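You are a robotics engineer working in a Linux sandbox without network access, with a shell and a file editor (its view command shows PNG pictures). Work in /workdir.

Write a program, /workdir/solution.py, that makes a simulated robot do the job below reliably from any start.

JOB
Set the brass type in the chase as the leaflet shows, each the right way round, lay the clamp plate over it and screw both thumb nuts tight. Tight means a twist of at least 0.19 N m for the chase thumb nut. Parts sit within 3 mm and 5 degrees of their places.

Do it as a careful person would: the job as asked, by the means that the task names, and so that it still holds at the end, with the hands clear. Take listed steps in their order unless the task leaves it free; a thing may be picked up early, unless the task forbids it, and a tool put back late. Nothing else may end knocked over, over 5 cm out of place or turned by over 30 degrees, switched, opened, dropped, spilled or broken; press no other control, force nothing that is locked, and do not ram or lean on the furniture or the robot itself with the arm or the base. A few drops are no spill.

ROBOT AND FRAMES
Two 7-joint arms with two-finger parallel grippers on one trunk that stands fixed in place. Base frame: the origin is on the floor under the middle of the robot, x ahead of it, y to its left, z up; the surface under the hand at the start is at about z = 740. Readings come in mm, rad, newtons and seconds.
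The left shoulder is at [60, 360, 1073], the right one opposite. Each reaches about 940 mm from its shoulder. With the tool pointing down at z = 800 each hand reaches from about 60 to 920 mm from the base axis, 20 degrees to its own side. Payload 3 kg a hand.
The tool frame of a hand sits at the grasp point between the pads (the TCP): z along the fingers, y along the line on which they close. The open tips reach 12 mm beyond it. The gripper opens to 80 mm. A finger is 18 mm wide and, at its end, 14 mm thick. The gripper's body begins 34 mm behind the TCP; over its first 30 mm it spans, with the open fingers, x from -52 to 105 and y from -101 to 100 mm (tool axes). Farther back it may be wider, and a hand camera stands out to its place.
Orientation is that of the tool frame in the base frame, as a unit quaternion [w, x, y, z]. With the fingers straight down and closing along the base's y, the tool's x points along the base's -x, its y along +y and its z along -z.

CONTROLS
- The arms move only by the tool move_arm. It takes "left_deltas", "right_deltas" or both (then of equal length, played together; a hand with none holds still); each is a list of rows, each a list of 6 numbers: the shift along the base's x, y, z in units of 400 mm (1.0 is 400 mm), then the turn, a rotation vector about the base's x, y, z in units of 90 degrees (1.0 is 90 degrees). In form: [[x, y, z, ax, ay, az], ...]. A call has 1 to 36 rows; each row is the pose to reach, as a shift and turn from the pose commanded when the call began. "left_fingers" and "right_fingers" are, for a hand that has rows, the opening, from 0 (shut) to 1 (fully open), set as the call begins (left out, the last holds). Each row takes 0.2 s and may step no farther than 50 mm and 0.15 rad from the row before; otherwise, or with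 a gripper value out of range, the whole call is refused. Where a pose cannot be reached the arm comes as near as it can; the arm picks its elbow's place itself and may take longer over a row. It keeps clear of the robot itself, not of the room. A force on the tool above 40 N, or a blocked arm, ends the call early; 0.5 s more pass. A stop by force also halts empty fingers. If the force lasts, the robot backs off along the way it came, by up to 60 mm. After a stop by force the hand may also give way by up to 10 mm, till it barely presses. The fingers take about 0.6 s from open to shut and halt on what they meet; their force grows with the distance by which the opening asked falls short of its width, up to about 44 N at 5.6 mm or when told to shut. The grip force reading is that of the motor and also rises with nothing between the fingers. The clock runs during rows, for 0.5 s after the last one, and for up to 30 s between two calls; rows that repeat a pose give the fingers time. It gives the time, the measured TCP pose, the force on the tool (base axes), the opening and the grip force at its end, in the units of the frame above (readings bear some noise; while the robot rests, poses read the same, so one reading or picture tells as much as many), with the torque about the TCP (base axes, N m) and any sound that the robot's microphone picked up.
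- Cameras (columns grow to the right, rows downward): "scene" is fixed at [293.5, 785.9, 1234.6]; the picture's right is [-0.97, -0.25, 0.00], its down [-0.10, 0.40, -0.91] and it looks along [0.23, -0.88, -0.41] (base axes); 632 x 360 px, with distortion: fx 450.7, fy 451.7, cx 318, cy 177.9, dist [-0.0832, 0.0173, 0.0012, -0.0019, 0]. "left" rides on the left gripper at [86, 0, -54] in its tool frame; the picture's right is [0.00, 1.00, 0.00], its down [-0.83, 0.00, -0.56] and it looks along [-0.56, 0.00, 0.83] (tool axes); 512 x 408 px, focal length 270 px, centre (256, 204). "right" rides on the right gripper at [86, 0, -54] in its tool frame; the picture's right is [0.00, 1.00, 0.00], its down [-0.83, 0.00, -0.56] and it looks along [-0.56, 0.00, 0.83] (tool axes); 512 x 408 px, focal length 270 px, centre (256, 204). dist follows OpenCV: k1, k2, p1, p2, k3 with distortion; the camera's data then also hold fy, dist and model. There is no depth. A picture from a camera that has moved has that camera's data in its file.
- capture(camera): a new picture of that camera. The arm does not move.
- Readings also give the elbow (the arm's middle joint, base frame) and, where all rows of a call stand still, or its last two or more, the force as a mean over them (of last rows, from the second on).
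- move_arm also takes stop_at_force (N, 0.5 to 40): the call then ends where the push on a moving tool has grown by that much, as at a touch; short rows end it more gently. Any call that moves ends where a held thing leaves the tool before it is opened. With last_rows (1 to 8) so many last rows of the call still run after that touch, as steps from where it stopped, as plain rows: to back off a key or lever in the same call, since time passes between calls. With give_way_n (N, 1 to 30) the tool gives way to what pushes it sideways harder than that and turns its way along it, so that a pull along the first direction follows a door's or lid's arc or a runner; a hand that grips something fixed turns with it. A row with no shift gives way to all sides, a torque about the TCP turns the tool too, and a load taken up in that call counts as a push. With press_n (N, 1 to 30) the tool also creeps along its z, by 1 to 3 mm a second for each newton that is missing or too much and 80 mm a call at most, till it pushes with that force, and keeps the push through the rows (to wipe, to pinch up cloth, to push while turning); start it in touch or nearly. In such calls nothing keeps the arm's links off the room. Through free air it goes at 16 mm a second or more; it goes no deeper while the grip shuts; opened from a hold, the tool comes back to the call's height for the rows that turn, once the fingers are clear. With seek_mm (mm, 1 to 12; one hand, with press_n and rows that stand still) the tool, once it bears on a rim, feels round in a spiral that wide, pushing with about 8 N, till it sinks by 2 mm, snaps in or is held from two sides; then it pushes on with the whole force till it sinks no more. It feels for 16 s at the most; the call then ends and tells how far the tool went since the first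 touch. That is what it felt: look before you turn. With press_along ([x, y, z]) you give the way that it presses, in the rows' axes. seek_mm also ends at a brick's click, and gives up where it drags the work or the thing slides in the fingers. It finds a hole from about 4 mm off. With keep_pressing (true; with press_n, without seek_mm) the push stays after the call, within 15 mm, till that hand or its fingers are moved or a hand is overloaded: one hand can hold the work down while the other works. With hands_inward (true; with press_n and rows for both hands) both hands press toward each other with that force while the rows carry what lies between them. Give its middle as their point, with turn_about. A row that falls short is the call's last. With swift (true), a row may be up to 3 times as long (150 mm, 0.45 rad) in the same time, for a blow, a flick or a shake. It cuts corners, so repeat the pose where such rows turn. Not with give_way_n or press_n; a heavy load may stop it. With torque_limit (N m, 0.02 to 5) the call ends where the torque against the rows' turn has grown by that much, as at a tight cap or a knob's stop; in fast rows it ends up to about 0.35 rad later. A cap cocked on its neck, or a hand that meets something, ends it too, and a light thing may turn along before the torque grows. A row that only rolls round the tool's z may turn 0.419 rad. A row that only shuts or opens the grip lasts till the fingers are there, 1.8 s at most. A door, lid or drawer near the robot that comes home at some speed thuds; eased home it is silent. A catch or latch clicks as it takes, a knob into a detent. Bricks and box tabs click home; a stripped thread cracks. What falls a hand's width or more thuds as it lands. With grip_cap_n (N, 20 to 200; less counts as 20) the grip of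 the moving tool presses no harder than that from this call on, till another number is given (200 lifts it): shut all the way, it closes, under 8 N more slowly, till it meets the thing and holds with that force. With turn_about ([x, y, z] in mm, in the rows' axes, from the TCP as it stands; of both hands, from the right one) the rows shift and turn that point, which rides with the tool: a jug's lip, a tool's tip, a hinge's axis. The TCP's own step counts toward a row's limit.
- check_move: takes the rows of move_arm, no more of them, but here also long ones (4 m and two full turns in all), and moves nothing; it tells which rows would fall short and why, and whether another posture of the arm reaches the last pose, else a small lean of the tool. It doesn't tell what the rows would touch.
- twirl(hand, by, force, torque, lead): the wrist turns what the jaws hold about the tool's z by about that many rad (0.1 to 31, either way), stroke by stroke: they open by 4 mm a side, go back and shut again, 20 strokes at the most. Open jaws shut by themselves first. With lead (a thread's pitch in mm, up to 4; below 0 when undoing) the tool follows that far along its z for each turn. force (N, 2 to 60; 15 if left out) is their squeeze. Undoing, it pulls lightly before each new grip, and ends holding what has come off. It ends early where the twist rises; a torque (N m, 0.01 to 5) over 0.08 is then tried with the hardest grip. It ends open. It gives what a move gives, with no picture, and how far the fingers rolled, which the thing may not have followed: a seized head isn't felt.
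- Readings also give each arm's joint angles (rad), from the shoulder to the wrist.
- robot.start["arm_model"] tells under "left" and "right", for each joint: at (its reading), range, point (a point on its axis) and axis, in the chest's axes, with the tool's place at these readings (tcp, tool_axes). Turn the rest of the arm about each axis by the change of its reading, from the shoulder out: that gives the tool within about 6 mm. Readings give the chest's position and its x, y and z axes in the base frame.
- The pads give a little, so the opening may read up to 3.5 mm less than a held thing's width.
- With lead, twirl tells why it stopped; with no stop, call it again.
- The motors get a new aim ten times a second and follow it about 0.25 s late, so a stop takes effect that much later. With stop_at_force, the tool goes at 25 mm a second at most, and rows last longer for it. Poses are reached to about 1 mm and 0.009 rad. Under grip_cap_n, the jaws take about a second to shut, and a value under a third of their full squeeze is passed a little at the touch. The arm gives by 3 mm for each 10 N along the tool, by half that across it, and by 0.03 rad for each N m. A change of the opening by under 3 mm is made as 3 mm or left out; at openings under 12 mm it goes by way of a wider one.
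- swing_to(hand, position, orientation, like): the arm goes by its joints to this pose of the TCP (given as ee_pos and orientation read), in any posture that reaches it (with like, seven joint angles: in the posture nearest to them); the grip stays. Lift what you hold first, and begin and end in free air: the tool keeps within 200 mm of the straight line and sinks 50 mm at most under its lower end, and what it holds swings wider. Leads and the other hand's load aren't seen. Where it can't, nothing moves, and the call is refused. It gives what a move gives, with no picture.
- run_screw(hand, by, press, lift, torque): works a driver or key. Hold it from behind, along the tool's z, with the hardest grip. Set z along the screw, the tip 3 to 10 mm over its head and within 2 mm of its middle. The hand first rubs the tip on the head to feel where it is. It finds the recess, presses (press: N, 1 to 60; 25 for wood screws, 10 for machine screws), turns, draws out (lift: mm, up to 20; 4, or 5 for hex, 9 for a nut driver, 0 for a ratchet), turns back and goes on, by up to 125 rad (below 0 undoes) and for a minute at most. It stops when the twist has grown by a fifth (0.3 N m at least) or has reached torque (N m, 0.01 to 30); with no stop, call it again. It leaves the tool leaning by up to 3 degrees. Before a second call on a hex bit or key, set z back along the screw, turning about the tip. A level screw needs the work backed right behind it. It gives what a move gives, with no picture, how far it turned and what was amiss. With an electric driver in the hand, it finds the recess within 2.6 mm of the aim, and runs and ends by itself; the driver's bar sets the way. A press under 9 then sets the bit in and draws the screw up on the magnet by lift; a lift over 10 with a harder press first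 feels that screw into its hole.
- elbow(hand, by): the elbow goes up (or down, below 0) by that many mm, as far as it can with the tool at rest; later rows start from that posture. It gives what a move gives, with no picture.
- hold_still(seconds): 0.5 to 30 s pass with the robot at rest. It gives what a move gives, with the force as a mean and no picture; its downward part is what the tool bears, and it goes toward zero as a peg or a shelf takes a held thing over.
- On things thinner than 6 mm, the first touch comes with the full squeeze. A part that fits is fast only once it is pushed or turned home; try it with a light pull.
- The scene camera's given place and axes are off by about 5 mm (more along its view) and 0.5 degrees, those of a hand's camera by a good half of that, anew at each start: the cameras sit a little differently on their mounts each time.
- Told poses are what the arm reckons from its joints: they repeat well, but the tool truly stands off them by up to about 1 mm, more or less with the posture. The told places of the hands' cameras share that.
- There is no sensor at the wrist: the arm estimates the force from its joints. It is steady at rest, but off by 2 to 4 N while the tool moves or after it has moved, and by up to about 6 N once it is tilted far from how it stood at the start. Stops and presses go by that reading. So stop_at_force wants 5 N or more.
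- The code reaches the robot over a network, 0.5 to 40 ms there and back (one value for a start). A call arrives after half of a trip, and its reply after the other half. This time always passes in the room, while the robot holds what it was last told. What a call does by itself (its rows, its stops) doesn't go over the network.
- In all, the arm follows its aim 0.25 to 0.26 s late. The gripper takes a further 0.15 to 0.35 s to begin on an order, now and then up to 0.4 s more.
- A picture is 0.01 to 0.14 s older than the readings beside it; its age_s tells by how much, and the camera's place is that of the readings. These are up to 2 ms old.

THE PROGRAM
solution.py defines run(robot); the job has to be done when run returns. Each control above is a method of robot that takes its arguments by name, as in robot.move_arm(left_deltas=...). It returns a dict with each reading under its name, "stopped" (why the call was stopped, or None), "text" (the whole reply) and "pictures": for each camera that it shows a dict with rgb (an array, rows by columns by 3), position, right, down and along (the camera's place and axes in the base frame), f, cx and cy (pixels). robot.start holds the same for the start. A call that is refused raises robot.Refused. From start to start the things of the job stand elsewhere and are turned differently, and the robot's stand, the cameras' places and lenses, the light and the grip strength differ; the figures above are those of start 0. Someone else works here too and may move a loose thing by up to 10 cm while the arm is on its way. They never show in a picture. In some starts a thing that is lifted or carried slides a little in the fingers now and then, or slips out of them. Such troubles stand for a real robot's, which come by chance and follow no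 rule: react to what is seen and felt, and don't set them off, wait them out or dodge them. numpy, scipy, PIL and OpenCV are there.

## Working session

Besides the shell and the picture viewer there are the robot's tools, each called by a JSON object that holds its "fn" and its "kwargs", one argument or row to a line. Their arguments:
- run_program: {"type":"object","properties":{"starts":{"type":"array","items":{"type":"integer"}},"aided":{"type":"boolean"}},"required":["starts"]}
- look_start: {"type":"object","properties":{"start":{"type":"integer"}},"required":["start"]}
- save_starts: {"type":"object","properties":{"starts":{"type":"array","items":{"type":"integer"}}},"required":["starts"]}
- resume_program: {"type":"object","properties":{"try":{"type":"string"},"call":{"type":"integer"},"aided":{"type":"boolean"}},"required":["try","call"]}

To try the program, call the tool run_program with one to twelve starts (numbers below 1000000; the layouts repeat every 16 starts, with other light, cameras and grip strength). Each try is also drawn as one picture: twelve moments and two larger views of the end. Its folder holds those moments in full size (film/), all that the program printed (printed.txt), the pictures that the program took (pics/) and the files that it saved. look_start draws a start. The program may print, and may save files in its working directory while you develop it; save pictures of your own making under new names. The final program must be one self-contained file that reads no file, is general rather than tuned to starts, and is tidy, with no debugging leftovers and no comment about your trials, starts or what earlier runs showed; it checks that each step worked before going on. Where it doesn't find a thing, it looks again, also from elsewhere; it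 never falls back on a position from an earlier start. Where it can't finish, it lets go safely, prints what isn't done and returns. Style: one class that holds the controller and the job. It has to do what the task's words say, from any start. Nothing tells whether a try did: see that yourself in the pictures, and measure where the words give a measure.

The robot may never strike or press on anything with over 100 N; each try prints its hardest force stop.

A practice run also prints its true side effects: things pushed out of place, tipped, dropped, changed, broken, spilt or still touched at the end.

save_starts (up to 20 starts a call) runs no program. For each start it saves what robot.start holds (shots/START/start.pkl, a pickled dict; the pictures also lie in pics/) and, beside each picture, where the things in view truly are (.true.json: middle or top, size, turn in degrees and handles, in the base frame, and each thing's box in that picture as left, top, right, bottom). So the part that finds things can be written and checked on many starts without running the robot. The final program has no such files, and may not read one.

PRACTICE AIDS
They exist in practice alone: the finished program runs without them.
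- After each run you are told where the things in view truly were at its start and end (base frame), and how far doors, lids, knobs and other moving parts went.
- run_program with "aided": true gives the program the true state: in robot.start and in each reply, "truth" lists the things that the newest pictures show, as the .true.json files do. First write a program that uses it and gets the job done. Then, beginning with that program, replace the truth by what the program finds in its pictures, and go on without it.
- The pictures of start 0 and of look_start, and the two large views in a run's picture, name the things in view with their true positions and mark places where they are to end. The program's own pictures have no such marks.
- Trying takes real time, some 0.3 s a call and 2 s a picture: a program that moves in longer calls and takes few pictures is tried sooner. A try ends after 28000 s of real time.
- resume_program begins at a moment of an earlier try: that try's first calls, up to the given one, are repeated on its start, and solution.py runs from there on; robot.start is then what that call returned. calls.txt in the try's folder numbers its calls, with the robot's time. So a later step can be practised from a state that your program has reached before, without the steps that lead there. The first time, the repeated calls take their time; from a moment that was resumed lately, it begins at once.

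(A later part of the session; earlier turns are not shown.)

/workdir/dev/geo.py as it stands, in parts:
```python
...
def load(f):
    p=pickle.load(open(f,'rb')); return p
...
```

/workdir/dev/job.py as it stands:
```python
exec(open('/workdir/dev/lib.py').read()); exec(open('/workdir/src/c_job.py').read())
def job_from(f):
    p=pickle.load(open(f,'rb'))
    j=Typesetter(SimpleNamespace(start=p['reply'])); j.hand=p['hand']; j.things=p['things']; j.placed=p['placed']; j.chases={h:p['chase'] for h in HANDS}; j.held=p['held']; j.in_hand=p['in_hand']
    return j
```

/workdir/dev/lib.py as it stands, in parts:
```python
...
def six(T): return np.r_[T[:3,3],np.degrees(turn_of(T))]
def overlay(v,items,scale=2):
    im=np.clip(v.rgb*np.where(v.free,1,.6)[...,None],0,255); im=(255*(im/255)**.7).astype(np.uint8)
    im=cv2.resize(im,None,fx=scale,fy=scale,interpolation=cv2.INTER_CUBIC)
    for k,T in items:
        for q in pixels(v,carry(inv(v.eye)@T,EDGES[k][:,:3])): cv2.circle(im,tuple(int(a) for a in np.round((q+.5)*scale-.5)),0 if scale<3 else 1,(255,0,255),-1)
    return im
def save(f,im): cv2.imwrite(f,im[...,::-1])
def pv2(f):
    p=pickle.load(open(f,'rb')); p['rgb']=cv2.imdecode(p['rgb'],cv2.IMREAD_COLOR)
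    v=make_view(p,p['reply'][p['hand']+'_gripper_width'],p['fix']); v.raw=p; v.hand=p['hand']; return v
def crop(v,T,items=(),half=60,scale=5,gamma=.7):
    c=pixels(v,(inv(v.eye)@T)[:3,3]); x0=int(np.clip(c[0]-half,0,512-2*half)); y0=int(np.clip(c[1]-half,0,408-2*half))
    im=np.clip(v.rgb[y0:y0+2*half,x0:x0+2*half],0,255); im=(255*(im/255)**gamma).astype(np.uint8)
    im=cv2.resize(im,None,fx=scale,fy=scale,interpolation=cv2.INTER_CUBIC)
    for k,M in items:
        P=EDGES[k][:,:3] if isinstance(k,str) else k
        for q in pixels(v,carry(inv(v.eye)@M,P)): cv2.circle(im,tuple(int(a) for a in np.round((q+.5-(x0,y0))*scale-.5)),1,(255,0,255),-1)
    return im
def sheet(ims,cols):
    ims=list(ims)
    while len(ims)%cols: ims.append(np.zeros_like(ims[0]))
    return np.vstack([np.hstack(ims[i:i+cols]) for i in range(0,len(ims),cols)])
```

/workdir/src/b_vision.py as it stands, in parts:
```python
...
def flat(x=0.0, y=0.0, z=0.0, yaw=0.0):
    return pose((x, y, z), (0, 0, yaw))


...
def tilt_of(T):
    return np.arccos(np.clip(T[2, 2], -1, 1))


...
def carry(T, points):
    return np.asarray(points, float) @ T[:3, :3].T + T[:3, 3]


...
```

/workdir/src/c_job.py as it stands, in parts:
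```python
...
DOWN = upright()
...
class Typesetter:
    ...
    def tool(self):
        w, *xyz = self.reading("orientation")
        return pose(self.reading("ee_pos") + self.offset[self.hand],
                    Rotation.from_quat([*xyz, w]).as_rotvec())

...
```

View /workdir/o.png

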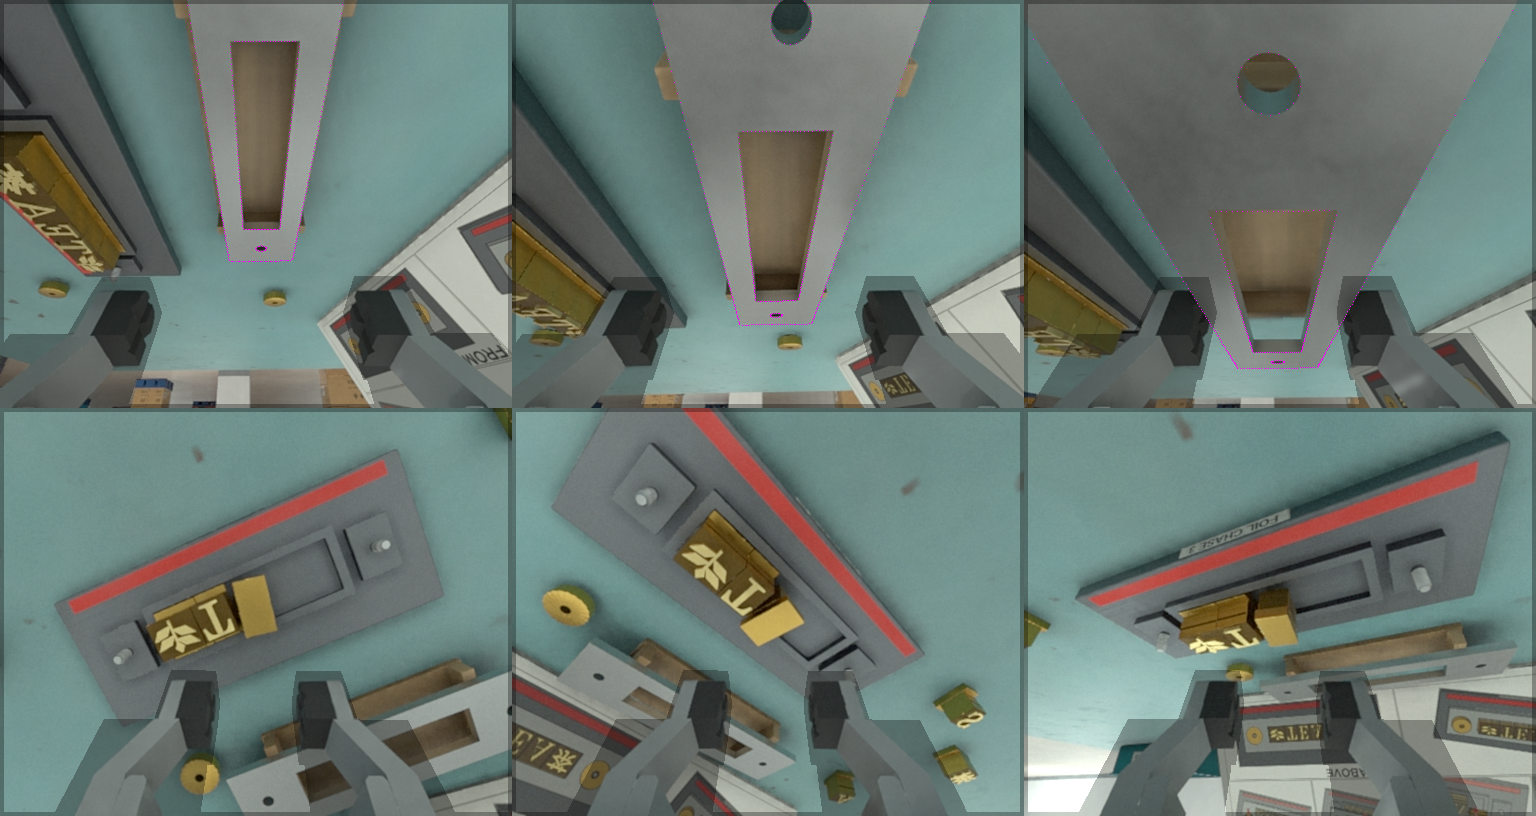

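```bash
cd /workdir && grep -v "find_plate" runs/021_start2/log.txt | cut -c1-240 | sed -n '/fit_nut -78/,$p' | head -70; echo =====;  grep -v "find_plate" runs/021_start6/log.txt | cut -c1-240 | sed -n '/lay_plate/,$p' | head -75
```

```text
[634 c303 left] fit_nut -78.00
[634 c303 left] start_nut -78.00
[634 c303 left] park
   c305 elbow None () (left hand out of reach, approached as far as the arm can: row 1)
[640 c306 right] pick nut 1 {cost=1.00 plain=True width=26 opening=40 tool=[-0.0, 0.0, 14.5, 0.0, 180.0, 0.0] spin=[0.0, 0.0, 0.0, 0.0, 0.0, 60.0]}
      fit view69 nut 0.99 d [-0.77, 0.24, 0.75, -0.0, 0.0, -0.0] at [695.82, -234.46, 741.83, -0.0, 0.0, 60.0]
      fit view70 nut 0.99 d [0.41, -0.14, -0.41, -0.0, 0.0, -0.0] at [695.77, -234.82, 741.42, -0.0, 0.0, 60.0]
[645 c311 right] take nut 1 [695.77, -234.82, 755.92, -90.0, 155.88, 0.0] 26
      -> w 24.80
      fit view71 nut 0.94 d [0.36, 0.08, -0.54, -0.06, 0.12, 0.0] at [696.52, -233.84, 755.49, -0.12, 0.08, 60.0]
      fit view71 nut 0.96 d [0.0, 0.1, 0.28, 0.0, -0.0, 0.0] at [696.32, -234.15, 755.78, 0.0, -0.0, 60.0]
      in_hand [-0.27, -0.09, 15.07] [-0.32, 0.1, 15.07, -0.16, 179.84, -0.07] w 24.80
      fit view72 nut 0.84 d [-1.98, -0.04, 1.06, -0.13, 3.61, 0.0] at [587.47, 80.28, 784.12, 1.55, 3.35, -53.93]
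      fit view72 nut 0.78 d [0.0, 0.04, -0.9, 0.0, 0.0, -0.0] at [588.7, 78.73, 783.21, -0.03, -0.05, -53.95]
      in_hand [-0.27, -0.13, 14.92] [-0.32, 0.14, 14.92, -0.16, 179.84, -0.07] w 24.80
      fit view72 chase 1.00 d [0.47, 0.25, 0.07, 0.0, 0.0, 0.17] at [589.45, -0.57, 740.93, 0.0, 0.0, -89.9]
[657 c319 right] bring [-78.0, 0.0, 28.0, 0.0, 0.0, 36.0] 38.00 (step 5.00)
      -> False [-78.3, -0.02, 38.08, 0.01, -0.06, 35.96] (2.20 -1.90 -0.20)
      fit view73 nut 0.87 d [-2.43, -0.08, 1.19, -0.06, 3.82, 0.0] at [588.02, 79.74, 780.02, 1.71, 3.51, -53.93]
      in_hand [1.23, -0.06, 13.85] [2.11, 0.06, 13.74, 0.15, -176.34, -0.02] w 24.80
      fit view73 chase 1.00 d [-0.08, 0.3, -0.17, -0.0, -0.0, 0.0] at [589.75, -0.49, 740.76, 0.0, 0.0, -89.9]
[658 c321 right] bring [-78.0, 0.0, 28.0, 0.0, 0.0, 36.0] 34.00
      -> False [-77.8, -0.23, 34.14, 0.07, -0.01, 36.01] (2.30 -1.60 1.70)
[660 c322 right] bring [-78.0, 0.0, 28.0, 0.0, 0.0, 36.0] 31.50
      -> False [-77.82, -0.3, 31.74, 0.24, -0.01, 36.01] (1.80 -0.90 2.60)
[661 c323 right] bring [-78.0, 0.0, 28.0, 0.0, 0.0, 36.0] 26.00 (step 2.00)
   c324 move_arm stopped in row 4 (right hand): the force on the tool changed by as much as was asked; the commanded pose now lies on the row's line, as far along as the tool got (stopped in row 4 (right hand): the force on the tool changed
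      -> True [-78.52, 0.8, 30.24, 0.24, -0.01, 36.01] (1.70 -1.90 1.70)
[671 c326 right] holds_fast
      -> holds_fast False
[674 c329 right] bring [-78.0, 0.5, 28.0, 0.0, 0.0, 36.0] 38.00 (step 5.00)
      -> False [-78.06, 0.36, 38.05, 0.15, 0.24, 36.17] (0.60 -1.80 0.10)
      fit view74 nut 0.43 d [-2.0, -0.23, -0.15, -0.04, 9.28, 0.0] at [588.34, 78.69, 778.89, 4.59, 8.67, -53.59]
      fit view74 nut 0.86 d [0.51, -0.09, -1.02, -0.06, 3.93, 0.0] at [587.27, 80.39, 778.03, 2.06, 3.73, -53.7]
      in_hand [4.2, 0.01, 15.18] [6.16, -0.02, 14.5, 0.14, -172.41, -0.11] w 24.50
      fit view74 chase 1.00 d [0.21, 0.03, 0.33, -0.0, 0.0, -0.25] at [589.78, -0.7, 741.09, 0.0, 0.0, -90.15]
[683 c332 right] bring [-78.0, 0.5, 28.0, 0.0, 0.0, 36.0] 34.00
      -> False [-78.49, 0.84, 34.27, 0.37, -0.27, 35.91] (1.40 -2.50 0.10)
[685 c333 right] bring [-78.0, 0.5, 28.0, 0.0, 0.0, 36.0] 31.50
      -> False [-78.09, 0.64, 31.67, 0.37, -0.27, 35.91] (1.40 -2.40 -0.20)
[686 c334 right] bring [-78.0, 0.5, 28.0, 0.0, 0.0, 36.0] 26.00 (step 2.00)
   c335 move_arm stopped in row 4 (right hand): the force on the tool changed by as much as was asked; the commanded pose now lies on the row's line, as far along as the tool got (stopped in row 4 (right hand): the force on the tool changed
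      -> True [-78.19, 0.74, 31.27, 0.37, -0.27, 35.91] (1.00 -2.10 0.30)
[696 c337 right] holds_fast
   c339 move_arm stopped in row 3 (right hand): the force on the tool passed its limit at 40 N (the readings are from after the stop); the commanded pose is now the measured one (stops so far: 1, the hardest at 40 N
stopped in row 3 (right hand): the force on the tool passed its limit at 40 N (the readings are from after the stop); the commanded pose is now the measured one) ()
   !! holds_fast RuntimeError('stopped in row 3 (right hand): the force on the tool passed its limit at 40 N (the readings are from after the stop); the commanded pose is now the measured one') w 24.80
   !! start_nut RuntimeError('stopped in row 3 (right hand): the force on the tool passed its limit at 40 N (the readings are from after the stop); the commanded pose is now the measured one') w 24.80
   !! fit_nut RuntimeError('stopped in row 3 (right hand): the force on the tool passed its limit at 40 N (the readings are from after the stop); the commanded pose is now the measured one') w 24.80
[698 c339 right] let_go
[698 c339 right] put_down [620.0, 180.0, 741.09, 0.0, 0.0, 0.0]
   c340 move_arm None (stops so far: 1, the hardest at 40 N) ()
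   c341 move_arm None (stops so far: 1, the hardest at 40 N) ()
   c342 move_arm None (stops so far: 1, the hardest at 40 N) ()
      fit view75 nut 0.23 d [-0.41, -0.96, -0.2, 0.01, -1.05, 0.0] at [619.47, 178.41, 755.34, 0.05, -0.91, 0.14]
      fit view75 nut 0.92 d [6.28, 0.09, -3.56, 0.14, -1.26, 0.0] at [620.9, 179.47, 751.97, 0.18, -1.12, 0.14]
      fit view75 nut 0.86 d [0.0, 0.05, 0.51, 0.0, 0.0, 0.0] at [619.87, 179.42, 752.48, 0.04, 0.13, 0.14]
      in_hand [4.2, -0.04, 18.24] [6.57, 0.03, 17.53, 0.14, -172.41, -0.11] w 24.80
   c344 move_arm stopped in row 5 (right hand): the force on the tool changed by as much as was asked; the commanded pose now lies on the row's line, as far along as the tool got (stops so far: 1, the hardest at 40 N
stopped in row 5 (right hand): the force on the tool changed by as much as was asked; the commanded pose now lies on the row's line, as far along as the tool got) ()
[709 c344 right] release
   c345 move_arm None (stops so far: 1, the hardest at 40 N) ()
   c346 move_arm None (stops so far: 1, the hardest at 40 N) ()
[711 c346 right] find_chase
[711 c346 right] look_at [589.78, -0.7, 741.09] 240
   c348 move_arm None (stops so far: 1, the hardest at 40 N) ()
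      fit view76 chase 0.99 d [0.0, -0.0, -0.01, -0.0, 0.0, -0.0] at [589.26, -2.08, 741.09, -0.0, 0.0, -89.72]
[715 c349 right] review
[715 c349 right] fit_nut -78.00
[715 c349 right] start_nut -78.00
=====
[344 c255 left] lay_plate
[344 c256 left] pick plate {cost=0.00 plain=True width=48 opening=62.00 tool=[-0.0, 0.0, 10.0, 0.0, 180.0, 0.0] spin=[0.0, 0.0, 0.0, 0.0, 0.0, 180.0]}
      fit view69 plate 0.97 d [-0.13, 0.01, -0.15, 0.1, 0.03, -0.07] at [759.5, 89.82, 758.05, 0.11, -0.05, -89.98]
      fit view70 plate 0.94 d [0.02, 0.12, -0.07, 0.06, -0.07, -0.03] at [759.62, 89.8, 757.98, 0.1, -0.16, -90.01]
[349 c261 left] take plate [759.6, 89.81, 767.98, 127.19, 127.17, 0.14] 48
      -> w 47.80
      fit view71 plate 0.87 d [0.15, 0.04, -0.09, -0.08, 0.03, -0.02] at [759.78, 90.08, 772.35, 0.06, -0.07, -90.03]
      in_hand [-0.55, -0.04, 10.15] [-0.56, 0.04, 10.15, 0.21, 179.91, -0.0] w 47.80
      fit view72 plate 0.95 d [0.09, -0.02, 0.02, -0.25, 0.02, 0.02] at [640.0, 49.18, 781.03, -0.51, 0.39, -90.49]
      in_hand [-0.64, -0.07, 10.13] [-0.65, 0.02, 10.13, 0.25, 179.92, 0.38] w 47.80
      fit view72 chase 0.40 d [0.0, 0.23, 0.01, 0.0, 0.0, 0.12] at [639.64, 49.42, 739.58, -0.0, 0.0, -89.9]
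[358 c268 left] bring [0.0, 0.28, 15.8, 0.0, 0.0, 0.0] 42.10 (step 5.00)
      -> False [0.12, 0.59, 41.56, -0.0, 0.01, -0.55] (-1.50 0.10 -4.00)
      fit view73 plate 0.96 d [0.0, -0.01, 0.02, -0.09, -0.02, 0.05] at [639.93, 49.36, 780.94, -0.08, 0.06, -90.52]
      in_hand [-0.64, -0.07, 10.11] [-0.65, 0.01, 10.11, 0.33, 179.91, 0.52] w 47.80
      fit view73 chase 0.53 d [0.0, 0.08, -0.0, 0.0, -0.0, -0.02] at [639.5, 49.42, 739.56, 0.0, -0.0, -90.04]
[359 c270 left] bring [0.0, 0.28, 15.8, 0.0, 0.0, 0.0] 38.10
      -> False [0.08, 0.1, 37.28, -0.17, -0.09, -0.5] (-1.80 0.40 -3.40)
[360 c271 left] bring [0.0, 0.28, 15.8, 0.0, 0.0, 0.0] 35.60
      -> False [-0.02, 0.2, 35.48, -0.17, -0.09, -0.5] (-1.50 0.40 -3.00)
[361 c272 left] bring [0.0, 0.28, 15.8, 0.0, 0.0, 0.0] 13.80 (step 2.00)
   c273 move_arm stopped in row 12 (left hand): the force on the tool changed by as much as was asked; the commanded pose now lies on the row's line, as far along as the tool got (stopped in row 12 (left hand): the force on the tool changed
      -> True [0.38, 0.0, 17.98, -0.17, -0.09, -0.5] (-1.30 0.30 -4.00)
[364 c273 left] release
[367 c276 left] inspect plate view74 [0.0, 0.28, 15.8, 0.0, 0.0, 0.0]
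      fit view74 chase 0.78 d [0.35, 0.06, 0.13, 0.0, -0.0, 0.01] at [639.47, 49.07, 739.7, -0.0, -0.0, -90.01]
      fit view74 plate 0.92 d [0.41, -0.18, 2.73, -0.33, 0.01, -0.49] at [639.57, 48.66, 758.23, -0.25, 0.27, -90.49]
      -> False [0.41, 0.1, 18.53, -0.33, 0.01, -0.49]
[367 c276 left] forget plate
   !! lay_plate RuntimeError('the plate does not lie flat on the chase') w 57.80
[367 c276 left] let_go
[367 c276 left] find_chase
[367 c276 left] look_at [639.47, 49.07, 739.7] 240
      fit view75 chase 0.88 d [-0.03, 0.0, 0.09, 0.0, 0.0, 0.0] at [639.88, 49.79, 739.79, 0.0, 0.0, -90.0]
[370 c279 left] search plate
[370 c279 left] look_at [639.57, 48.66, 752.79] 240
[372 c282 left] review
[374 c285 left] inspect sprig view77 [40.4, 0.0, 10.0, 0.0, 0.0, 0.0]
      fit view77 chase 0.76 d [0.22, -0.33, 0.01, -0.0, -0.0, -0.01] at [639.55, 49.57, 739.8, 0.0, -0.0, -90.01]
      fit view77 sprig 0.9679418 d [0.34, 0.29, 0.0, 0.0, -0.0, 0.06] at [639.82, 8.08, 749.8, 0.0, -0.0, -89.95]
      -> True [41.49, 0.29, 10.0, 0.0, -0.0, 0.06]
[374 c285 left] inspect T view77 [17.95, 0.0, 10.0, 0.0, 0.0, 0.0]
      fit view77 chase 0.76 d [-0.01, 0.0, -0.0, 0.0, -0.0, -0.0] at [639.55, 49.57, 739.8, -0.0, -0.0, -90.01]
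      fit view77 T 0.9772451 d [0.29, -0.3, 0.0, -0.0, -0.0, 0.01] at [639.99, 30.59, 749.8, -0.0, -0.0, -90.0]
      -> True [18.99, 0.45, 10.0, -0.0, -0.0, 0.01]
[374 c285 left] inspect E view77 [0.0, 0.0, 10.0, 0.0, 0.0, 0.0]
      fit view77 chase 0.76 d [0.0, 0.0, 0.01, -0.0, 0.0, 0.0] at [639.55, 49.57, 739.81, -0.0, -0.0, -90.01]
      fit view77 E 0.9707395 d [0.21, 0.09, 0.0, -0.0, 0.0, 0.32] at [639.63, 48.61, 749.81, 0.0, -0.0, -89.69]
      -> True [0.96, 0.09, 10.0, -0.0, 0.0, 0.32]
[374 c285 left] inspect A view77 [-18.95, 0.0, 10.0, 0.0, 0.0, 0.0]
      fit view77 chase 0.76 d [-0.01, -0.0, -0.01, -0.0, 0.0, -0.0] at [639.55, 49.58, 739.79, -0.0, -0.0, -90.01]
      fit view77 A 0.9767241 d [-0.27, 0.24, 0.0, -0.0, 0.0, -0.55] at [639.79, 68.04, 749.79, -0.0, -0.0, -90.56]
      -> True [-18.47, 0.24, 10.0, -0.0, 0.0, -0.55]
[374 c285 left] inspect tea view77 [-41.4, 0.0, 10.0, 0.0, 0.0, 0.0]
      fit view77 chase 0.76 d [0.0, -0.0, 0.0, 0.0, -0.0, -0.0] at [639.55, 49.57, 739.8, -0.0, -0.0, -90.01]
      fit view77 tea 0.96901244 d [-0.35, -0.3, 0.0, -0.0, 0.0, -0.13] at [640.01, 90.58, 749.8, -0.0, -0.0, -90.15]
      -> True [-41.0, 0.45, 10.0, -0.0, 0.0, -0.13]
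[374 c285 left] lay_plate
[374 c286 left] pick plate {cost=0.00 plain=True width=48 opening=62.00 tool=[-0.0, 0.0, 10.0, 0.0, 180.0, 0.0] spin=[0.0, 0.0, 0.0, 0.0, 0.0, 180.0]}
      fit view78 plate 0.94 d [-0.15, 0.12, -0.35, -0.5, -0.01, 0.06] at [639.68, 48.81, 758.52, -0.39, 0.38, -90.46]
      fit view79 plate 0.74 d [0.48, 0.03, -0.5, 0.78, 0.74, 0.05] at [639.67, 45.33, 758.02, 0.8, 0.35, -90.41]
[381 c291 left] take plate [639.62, 45.2, 768.02, -127.51, -126.6, -1.13] 48
      -> w 47.80
      fit view80 plate 0.77 d [-0.35, 0.0, -0.0, -0.57, -0.54, -0.09] at [639.23, 44.9, 772.7, -0.07, 0.37, -90.5]
      fit view80 plate 0.98 d [-0.52, 0.02, 0.07, -0.34, -0.72, -0.08] at [639.27, 48.07, 772.82, -0.03, 0.05, -90.49]
      in_hand [3.19, -0.06, 9.62] [3.07, 0.03, 9.66, -0.52, 179.28, 0.46] w 47.80
      fit view81 plate 0.97 d [0.01, -0.02, 0.02, -0.21, 0.14, -0.02] at [640.53, 49.71, 781.68, -0.08, 0.08, -90.03]
      in_hand [3.16, -0.07, 9.61] [3.06, 0.01, 9.64, -0.55, 179.43, 0.79] w 47.80
      fit view81 chase 0.69 d [0.0, 0.03, -0.0, -0.0, -0.0, -0.07] at [639.57, 49.57, 739.8, -0.0, -0.0, -90.08]
[388 c298 left] bring [0.0, 0.27, 15.8, 0.0, 0.0, 0.0] 42.10 (step 5.00)
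      -> False [0.06, -0.04, 42.18, -0.1, -0.0, 0.05] (-1.20 -0.20 -4.40)
      fit view82 plate 0.98 d [-0.03, 0.0, 0.0, 0.03, -0.01, 0.01] at [639.64, 49.75, 781.87, -0.06, 0.05, -90.02]
      in_hand [3.19, -0.07, 9.6] [3.1, 0.01, 9.63, -0.54, 179.42, 0.74] w 47.80
      fit view82 chase 0.00 d [-0.0, 0.0, 0.0, 0.0, 0.0, -0.0] at [639.57, 49.57, 739.8, 0.0, -0.0, -90.08]
[390 c300 left] bring [0.0, 0.27, 15.8, 0.0, 0.0, 0.0] 38.10
```

```bash
cd /workdir && cat > dev/t_a.py <<'E'
exec(open('/workdir/dev/lib.py').read())
ims=[]
for n in (71,72,73,74):
    v=pv2(f'runs/021_start2/v{n:03d}.pkl'); p=v.raw
    T=p['tool']@pv2(f'runs/021_start2/v072.pkl').raw['in_hand']
    ims.append(crop(v,T@flat(z=7),[('nut',T)],half=60,scale=4))
    print([(t['centre'],t['tilt']) for t in p['truth'] if 'nut' in t['name']], six(T))
for n in (73,74,77,79):
    v=pv2(f'runs/021_start6/v{n:03d}.pkl'); p=v.raw
    ims.append(cv2.resize(overlay(v,[],2),(480,480),interpolation=cv2.INTER_AREA))
    print([(t['name'][:8],t['centre'],t['tilt'],t['yaw'],t['foot_top_z']) for t in p['truth'] if 'nut' not in t['name']])
save('o.png',sheet(ims,4))
E
python3 dev/t_a.py; for r in runs/01[67]* runs/021*; do grep -A2 "bring.* 13.80" $r/log.txt | grep -- "->" ; done
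```

```text
[([591.0, -78.0, 768.0], 0), ([698.0, -233.0, 760.0], 0)] [ 696.23 -234.05  755.77    0.     -0.     60.  ]
[([591.0, -78.0, 768.0], 0), ([590.0, 78.0, 787.0], 0)] [588.5   77.99 782.88  -0.03  -0.05 -53.95]
[([591.0, -78.0, 768.0], 0), ([591.0, 77.0, 783.0], 0)] [589.27  77.71 778.86  -0.03  -0.05 -53.95]
[([591.0, -79.0, 768.0], 0), ([591.0, 77.0, 780.0], 0)] [591.49  75.58 777.63  -1.46  -3.5  -53.72]
[('sprig di', [640.0, 8.0, 762.0], 0, -90.0, [750.0, 773.0]), ('letter t', [640.0, 31.0, 762.0], 0, -90.0, [750.0, 773.0]), ('letter e', [640.0, 49.0, 762.0], 0, -90.0, [750.0, 773.0]), ('letter a', [640.0, 68.0, 762.0], 0, -90.0, [750.0, 773.0]), ('tea char', [640.0, 91.0, 762.0], 0, -90.0, [750.0, 773.0]), ('clamp pl', [641.0, 49.0, 784.0], 0, -91.0, [781.0, 787.0]), ('type cha', [640.0, 50.0, 754.0], 0, -90.0, [740.0, 769.0]), ('letter n', [600.0, -130.0, 752.0], 0, -94.0, [740.0, 763.0]), ('letter s', [600.0, 230.0, 752.0], 0, -76.0, [740.0, 763.0]), ('leaflet', [980.0, 37.0, 873.0], 0, -103.0, [740.0, 1005.0])]
[('sprig di', [640.0, 8.0, 762.0], 0, -90.0, [750.0, 773.0]), ('letter t', [640.0, 31.0, 762.0], 0, -90.0, [750.0, 773.0]), ('letter e', [640.0, 49.0, 762.0], 0, -90.0, [750.0, 773.0]), ('letter a', [640.0, 68.0, 762.0], 0, -90.0, [750.0, 773.0]), ('tea char', [640.0, 91.0, 762.0], 0, -90.0, [750.0, 773.0]), ('clamp pl', [640.0, 49.0, 761.0], 0, -91.0, [758.0, 764.0]), ('type cha', [640.0, 50.0, 754.0], 0, -90.0, [740.0, 769.0]), ('letter n', [600.0, -130.0, 752.0], 0, -94.0, [740.0, 763.0]), ('letter s', [600.0, 230.0, 752.0], 0, -76.0, [740.0, 763.0]), ('leaflet', [980.0, 37.0, 873.0], 0, -103.0, [740.0, 1005.0])]
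[('sprig di', [640.0, 8.0, 762.0], 0, -90.0, [750.0, 773.0]), ('letter t', [640.0, 31.0, 762.0], 0, -90.0, [750.0, 773.0]), ('letter e', [640.0, 49.0, 762.0], 0, -90.0, [750.0, 773.0]), ('letter a', [640.0, 68.0, 762.0], 0, -90.0, [750.0, 773.0]), ('tea char', [640.0, 91.0, 762.0], 0, -90.0, [750.0, 773.0]), ('clamp pl', [640.0, 49.0, 761.0], 0, -91.0, [758.0, 764.0]), ('type cha', [640.0, 50.0, 754.0], 0, -90.0, [740.0, 769.0]), ('letter n', [600.0, -130.0, 752.0], 0, -94.0, [740.0, 763.0]), ('letter s', [600.0, 230.0, 752.0], 0, -76.0, [740.0, 763.0]), ('leaflet', [980.0, 37.0, 873.0], 0, -103.0, [740.0, 1005.0])]
[('sprig di', [640.0, 8.0, 762.0], 0, -90.0, [750.0, 773.0]), ('letter t', [640.0, 31.0, 762.0], 0, -90.0, [750.0, 773.0]), ('letter e', [640.0, 49.0, 762.0], 0, -90.0, [750.0, 773.0]), ('letter a', [640.0, 68.0, 762.0], 0, -90.0, [750.0, 773.0]), ('tea char', [640.0, 91.0, 762.0], 0, -90.0, [750.0, 773.0]), ('clamp pl', [640.0, 49.0, 761.0], 0, -91.0, [758.0, 764.0]), ('type cha', [640.0, 50.0, 754.0], 0, -90.0, [740.0, 769.0]), ('letter n', [600.0, -130.0, 752.0], 0, -94.0, [740.0, 763.0]), ('letter s', [600.0, 230.0, 752.0], 0, -76.0, [740.0, 763.0]), ('leaflet', [980.0, 37.0, 873.0], 0, -103.0, [740.0, 1005.0])]
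      -> True [-0.17, 0.78, 16.24, -0.24, -0.04, 0.29] (-0.20 -0.30 -2.20)
      -> True [-0.26, -0.26, 16.57, 0.12, -0.0, 0.01] (0.80 -0.90 -2.10)
      -> False [0.26, 0.09, 17.59, -0.13, -0.36, -0.26] (-0.90 -2.60 -0.50)
      -> True [-0.37, 0.07, 17.34, 0.02, -0.2, 0.13] (0.00 -0.60 -2.90)
      -> True [0.16, 0.9, 18.11, -0.08, -0.04, 0.1] (-3.20 -1.70 -3.30)
      -> True [0.38, 0.0, 17.98, -0.17, -0.09, -0.5] (-1.30 0.30 -4.00)
      -> True [0.4, 0.85, 16.38, -0.15, 0.07, 0.06] (-2.10 -0.70 -3.20)
      -> True [0.32, -0.01, 16.62, 0.27, -0.08, 0.24] (-0.30 0.90 -4.30)
```

View /workdir/o.png

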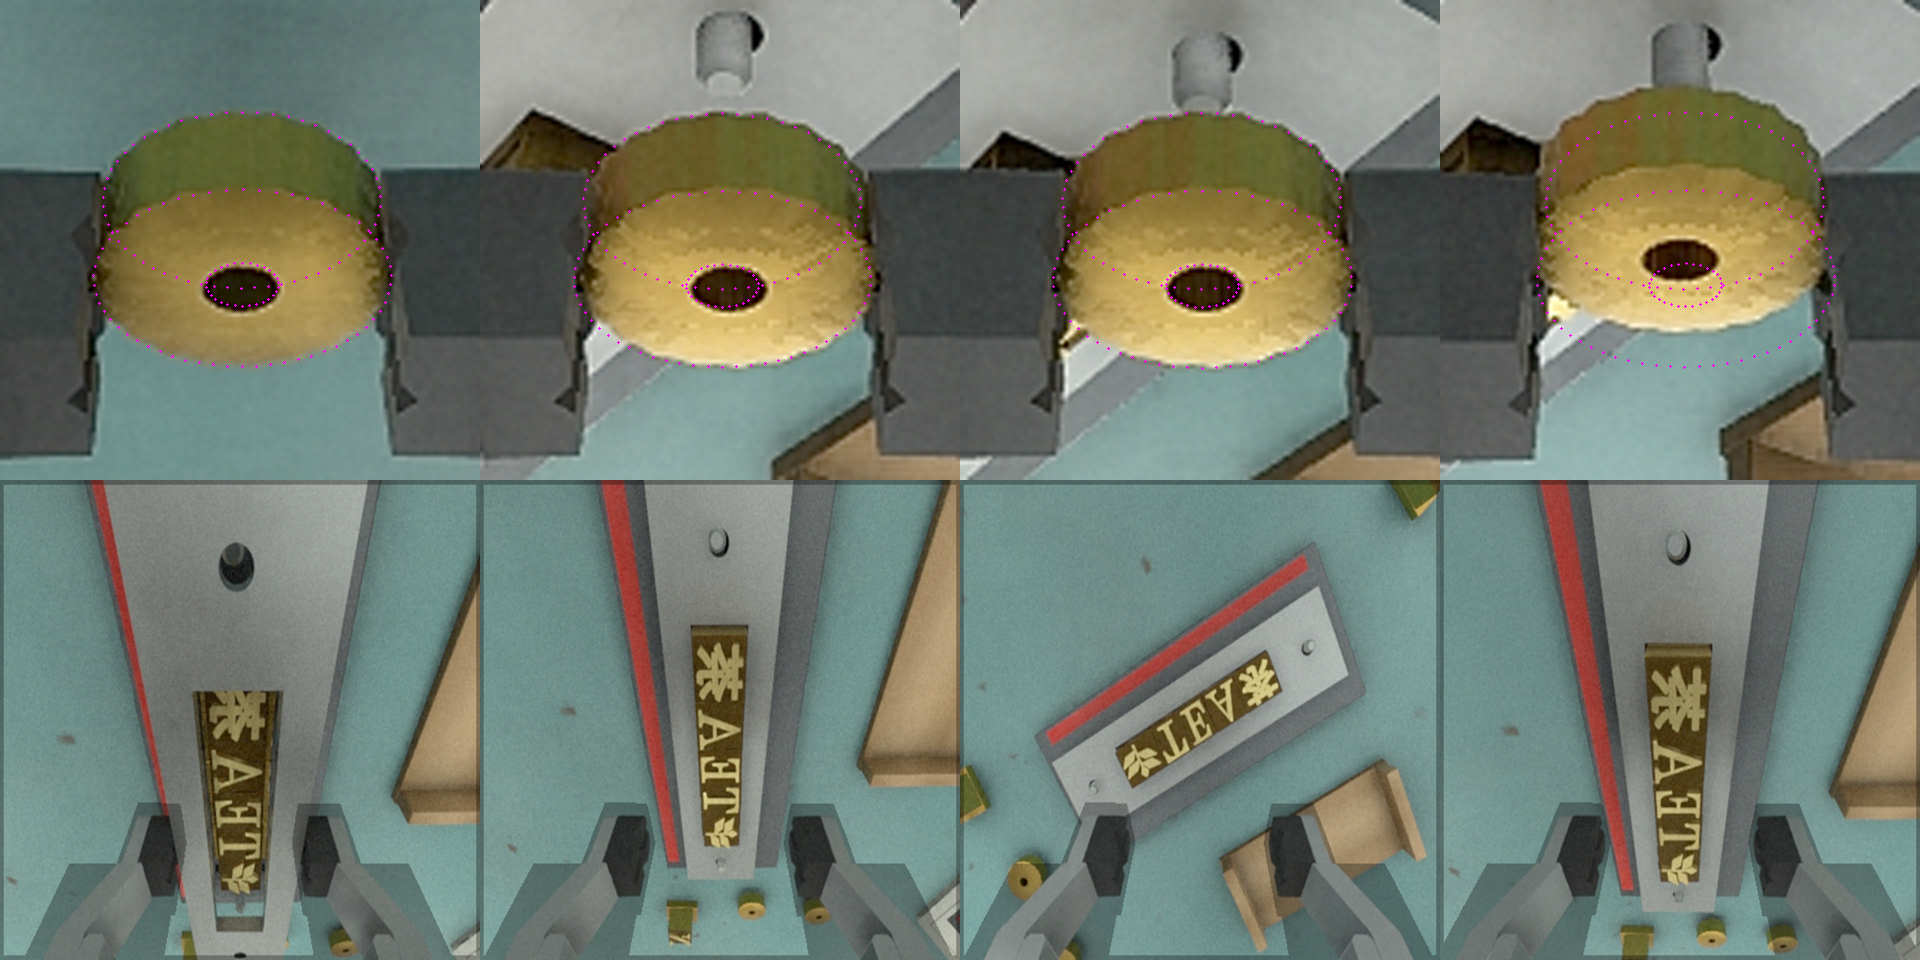

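```bash
cd /workdir && cat > dev/t_slide.py <<'E'
exec(open('/workdir/dev/lib.py').read())
import os
KEY={'sprig':'sprig','T':'letter t','E':'letter e','A':'letter a','tea':'tea char','nut':'thumb nut','plate':'clamp plate'}
for d in sorted(glob.glob('runs/01[67]*')+glob.glob('runs/02[1-9]*')):
    first=None; lastheld=None
    for f in sorted(glob.glob(d+'/v*.pkl')):
        p=pickle.load(open(f,'rb'))
        if not p.get('held') or not p.get('truth'): first=None; continue
        k=p['held'].split()[0]; tool=p['tool']
        c=[t for t in p['truth'] if KEY[k] in t['name']]
        if not c: continue
        t=min(c,key=lambda t:norm(np.array(t['centre'])-tool[:3,3]))
        loc=carry(inv(tool),t['centre']); tt=np.degrees(tilt_of(tool@DOWN))
        if first is None: first=loc
        if norm(loc-first)>1.6 or abs(t['tilt']-tt)>2.5 and k!='x':
            print(f[5:],k,'moved',loc-first,'tilt',t['tilt'],'tool tilt',round(tt,1),'w',p['reply'][p['hand']+'_gripper_width'])
E
python3 dev/t_slide.py | grep -v "start14.*plate"
```

```text
Traceback (most recent call last):
  File "/workdir/dev/t_slide.py", line 13, in <module>
    loc=carry(inv(tool),t['centre']); tt=np.degrees(tilt_of(tool@DOWN))
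                                                                 ^^^^
NameError: name 'DOWN' is not defined
```

```bash
cd /workdir && sed -i '1s/lib.py/job.py/' dev/t_slide.py && python3 dev/t_slide.py | grep -v "start14.*plate"
```

```text
016_start1/v043.pkl A moved [ 1.76 -0.59 -0.63] tilt 0 tool tilt 0.3 w 21.6
016_start1/v065.pkl nut moved [ 0.41 -0.53  1.66] tilt 0 tool tilt 0.3 w 24.7
016_start1/v070.pkl nut moved [ 0.57 -0.74  1.33] tilt 1 tool tilt 3.2 w 24.7
016_start1/v071.pkl nut moved [ 1.01 -0.3   1.16] tilt 3 tool tilt 6.2 w 24.7
016_start1/v072.pkl nut moved [ 0.86 -0.05  1.14] tilt 2 tool tilt 6.2 w 24.7
016_start1/v073.pkl nut moved [ 0.54 -0.5   1.49] tilt 1 tool tilt 6.0 w 24.4
016_start1/v074.pkl nut moved [ 0.31 -0.42  0.61] tilt 1 tool tilt 6.5 w 24.4
016_start1/v075.pkl nut moved [3.27 1.49 0.85] tilt 3 tool tilt 8.6 w 24.7
016_start3/v025.pkl sprig moved [ 1.95 -0.94  0.07] tilt 0 tool tilt 0.1 w 25.6
016_start3/v030.pkl sprig moved [-0.92 -1.23 -0.82] tilt 0 tool tilt 0.5 w 21.6
016_start3/v044.pkl E moved [-0.42 -0.82  1.83] tilt 2 tool tilt 0.7 w 21.4
016_start3/v045.pkl E moved [-0.58 -1.06  1.28] tilt 2 tool tilt 0.7 w 21.4
016_start4/v038.pkl E moved [-0.05 -2.17 -0.11] tilt 0 tool tilt 0.5 w 21.6
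016_start4/v039.pkl E moved [ 0.63 -2.38  0.14] tilt 0 tool tilt 0.5 w 21.6
016_start4/v044.pkl A moved [-0.43 -0.66  2.49] tilt 1 tool tilt 0.5 w 21.6
016_start4/v045.pkl A moved [-0.92 -0.49  3.08] tilt 1 tool tilt 1.1 w 21.6
016_start4/v050.pkl tea moved [-0.19 -1.73 -0.56] tilt 0 tool tilt 0.6 w 21.8
016_start4/v051.pkl tea moved [ 0.36 -1.62 -1.12] tilt 0 tool tilt 0.6 w 21.8
017_start0/v021.pkl sprig moved [-0.72  1.71  0.81] tilt 0 tool tilt 0.5 w 21.8
017_start0/v025.pkl sprig moved [-1.6  -0.36  1.32] tilt 2 tool tilt 0.7 w 21.4
017_start0/v026.pkl sprig moved [-1.44 -0.01  2.41] tilt 1 tool tilt 3.2 w 21.4
017_start0/v031.pkl T moved [2.   0.75 0.47] tilt 0 tool tilt 0.3 w 21.4
017_start0/v032.pkl T moved [2.22 1.   0.04] tilt 0 tool tilt 0.3 w 21.4
017_start0/v053.pkl tea moved [ 1.35 -1.07  0.54] tilt 1 tool tilt 0.1 w 21.4
017_start0/v054.pkl tea moved [ 0.83 -1.22  0.77] tilt 1 tool tilt 0.1 w 21.4
017_start0/v065.pkl nut moved [ 1.56 -1.01 -0.52] tilt 0 tool tilt 0.1 w 24.5
017_start0/v066.pkl nut moved [ 2.34 -1.   -0.63] tilt 3 tool tilt 2.8 w 24.5
017_start0/v067.pkl nut moved [ 1.89 -0.36 -0.14] tilt 2 tool tilt 2.7 w 24.5
017_start0/v072.pkl nut moved [ 1.48 -1.56  2.97] tilt 1 tool tilt 0.4 w 24.1
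017_start0/v073.pkl nut moved [ 1.06 -0.87  2.74] tilt 1 tool tilt 0.4 w 24.1
017_start5/v020.pkl sprig moved [ 1.69  0.07 -1.3 ] tilt 0 tool tilt 0.2 w 21.8
017_start5/v021.pkl sprig moved [ 1.83  0.14 -0.99] tilt 0 tool tilt 0.2 w 21.8
017_start5/v026.pkl T moved [-1.13  1.93  0.19] tilt 0 tool tilt 0.3 w 21.8
021_start14/v026.pkl T moved [ 0.9  -1.64  1.11] tilt 0 tool tilt 0.4 w 21.6
021_start14/v032.pkl E moved [-1.35 -0.92  1.76] tilt 1 tool tilt 0.5 w 21.3
021_start14/v033.pkl E moved [-2.25 -1.43  2.12] tilt 1 tool tilt 0.8 w 21.3
021_start14/v034.pkl E moved [-1.69 -0.31  2.67] tilt 1 tool tilt 0.8 w 21.3
021_start14/v035.pkl E moved [-1.79 -0.26  2.47] tilt 1 tool tilt 0.6 w 21.3
021_start14/v044.pkl A moved [-1.42 -0.17  3.15] tilt 2 tool tilt 0.1 w 21.6
021_start14/v045.pkl A moved [-0.88  0.35  3.39] tilt 0 tool tilt 2.8 w 21.6
021_start14/v050.pkl tea moved [-0.66  1.43  0.31] tilt 0 tool tilt 0.7 w 21.6
021_start2/v044.pkl A moved [ 0.13 -1.61  0.4 ] tilt 0 tool tilt 0.6 w 21.6
021_start2/v072.pkl nut moved [0.92 2.22 0.11] tilt 0 tool tilt 0.1 w 24.8
021_start2/v073.pkl nut moved [0.2  1.99 0.09] tilt 0 tool tilt 0.1 w 24.8
021_start2/v074.pkl nut moved [3.07 1.47 1.78] tilt 0 tool tilt 3.5 w 24.5
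021_start2/v075.pkl nut moved [4.48 1.37 3.75] tilt 3 tool tilt 7.5 w 24.8
021_start2/v082.pkl nut moved [ 0.21 -0.16 -0.42] tilt 0 tool tilt 4.1 w 25.2
021_start3/v028.pkl sprig moved [0. 0. 0.] tilt 0 tool tilt 9.8 w 21.6
021_start3/v029.pkl sprig moved [-0.21  2.32  2.17] tilt 0 tool tilt 9.8 w 21.4
021_start3/v033.pkl sprig moved [ 2.91 -0.53 -0.46] tilt 0 tool tilt 0.4 w 21.6
021_start3/v034.pkl sprig moved [ 2.88 -0.88  0.33] tilt 0 tool tilt 0.4 w 21.6
021_start5/v020.pkl sprig moved [ 2.06  1.54 -0.18] tilt 0 tool tilt 0.5 w 21.8
021_start5/v021.pkl sprig moved [ 1.17  1.54 -0.26] tilt 0 tool tilt 0.5 w 21.8
021_start5/v049.pkl A moved [-0.72 -0.23  2.77] tilt 2 tool tilt 0.6 w 21.6
021_start5/v050.pkl A moved [-1.19 -0.26  2.47] tilt 2 tool tilt 0.6 w 21.6
021_start5/v095.pkl nut moved [0. 0. 0.] tilt 0 tool tilt 31.1 w 24.7
021_start5/v096.pkl nut moved [-0.51  0.   -0.38] tilt 0 tool tilt 31.1 w 24.7
021_start6/v048.pkl E moved [ 1.75  1.15 -0.48] tilt 0 tool tilt 0.5 w 21.5
021_start6/v049.pkl E moved [ 1.43  0.83 -0.72] tilt 0 tool tilt 0.5 w 21.5
021_start6/v054.pkl A moved [1.32 0.81 4.28] tilt 4 tool tilt 0.3 w 21.5
021_start6/v055.pkl A moved [1.05 0.88 4.69] tilt 0 tool tilt 4.0 w 21.5
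021_start6/v067.pkl tea moved [ 1.3  -0.11 -1.24] tilt 0 tool tilt 0.1 w 21.5
021_start6/v105.pkl nut moved [ 1.33  0.49 -0.24] tilt 1 tool tilt 4.0 w 24.5
021_start6/v106.pkl nut moved [ 1.42  0.   -0.  ] tilt 4 tool tilt 7.5 w 24.5
021_start7/v034.pkl E moved [ 0.79 -1.59 -0.24] tilt 0 tool tilt 0.3 w 21.6
021_start7/v040.pkl A moved [ 1.66 -0.24  0.09] tilt 0 tool tilt 0.6 w 21.7
021_start7/v041.pkl A moved [1.93 0.15 0.06] tilt 0 tool tilt 0.6 w 21.7
021_start7/v047.pkl tea moved [-0.25  1.63  0.37] tilt 0 tool tilt 0.3 w 21.7
021_start7/v064.pkl nut moved [-1.13  1.49 -0.21] tilt 0 tool tilt 0.2 w 24.8
021_start7/v065.pkl nut moved [-2.01  2.08  0.13] tilt 3 tool tilt 3.1 w 24.8
```

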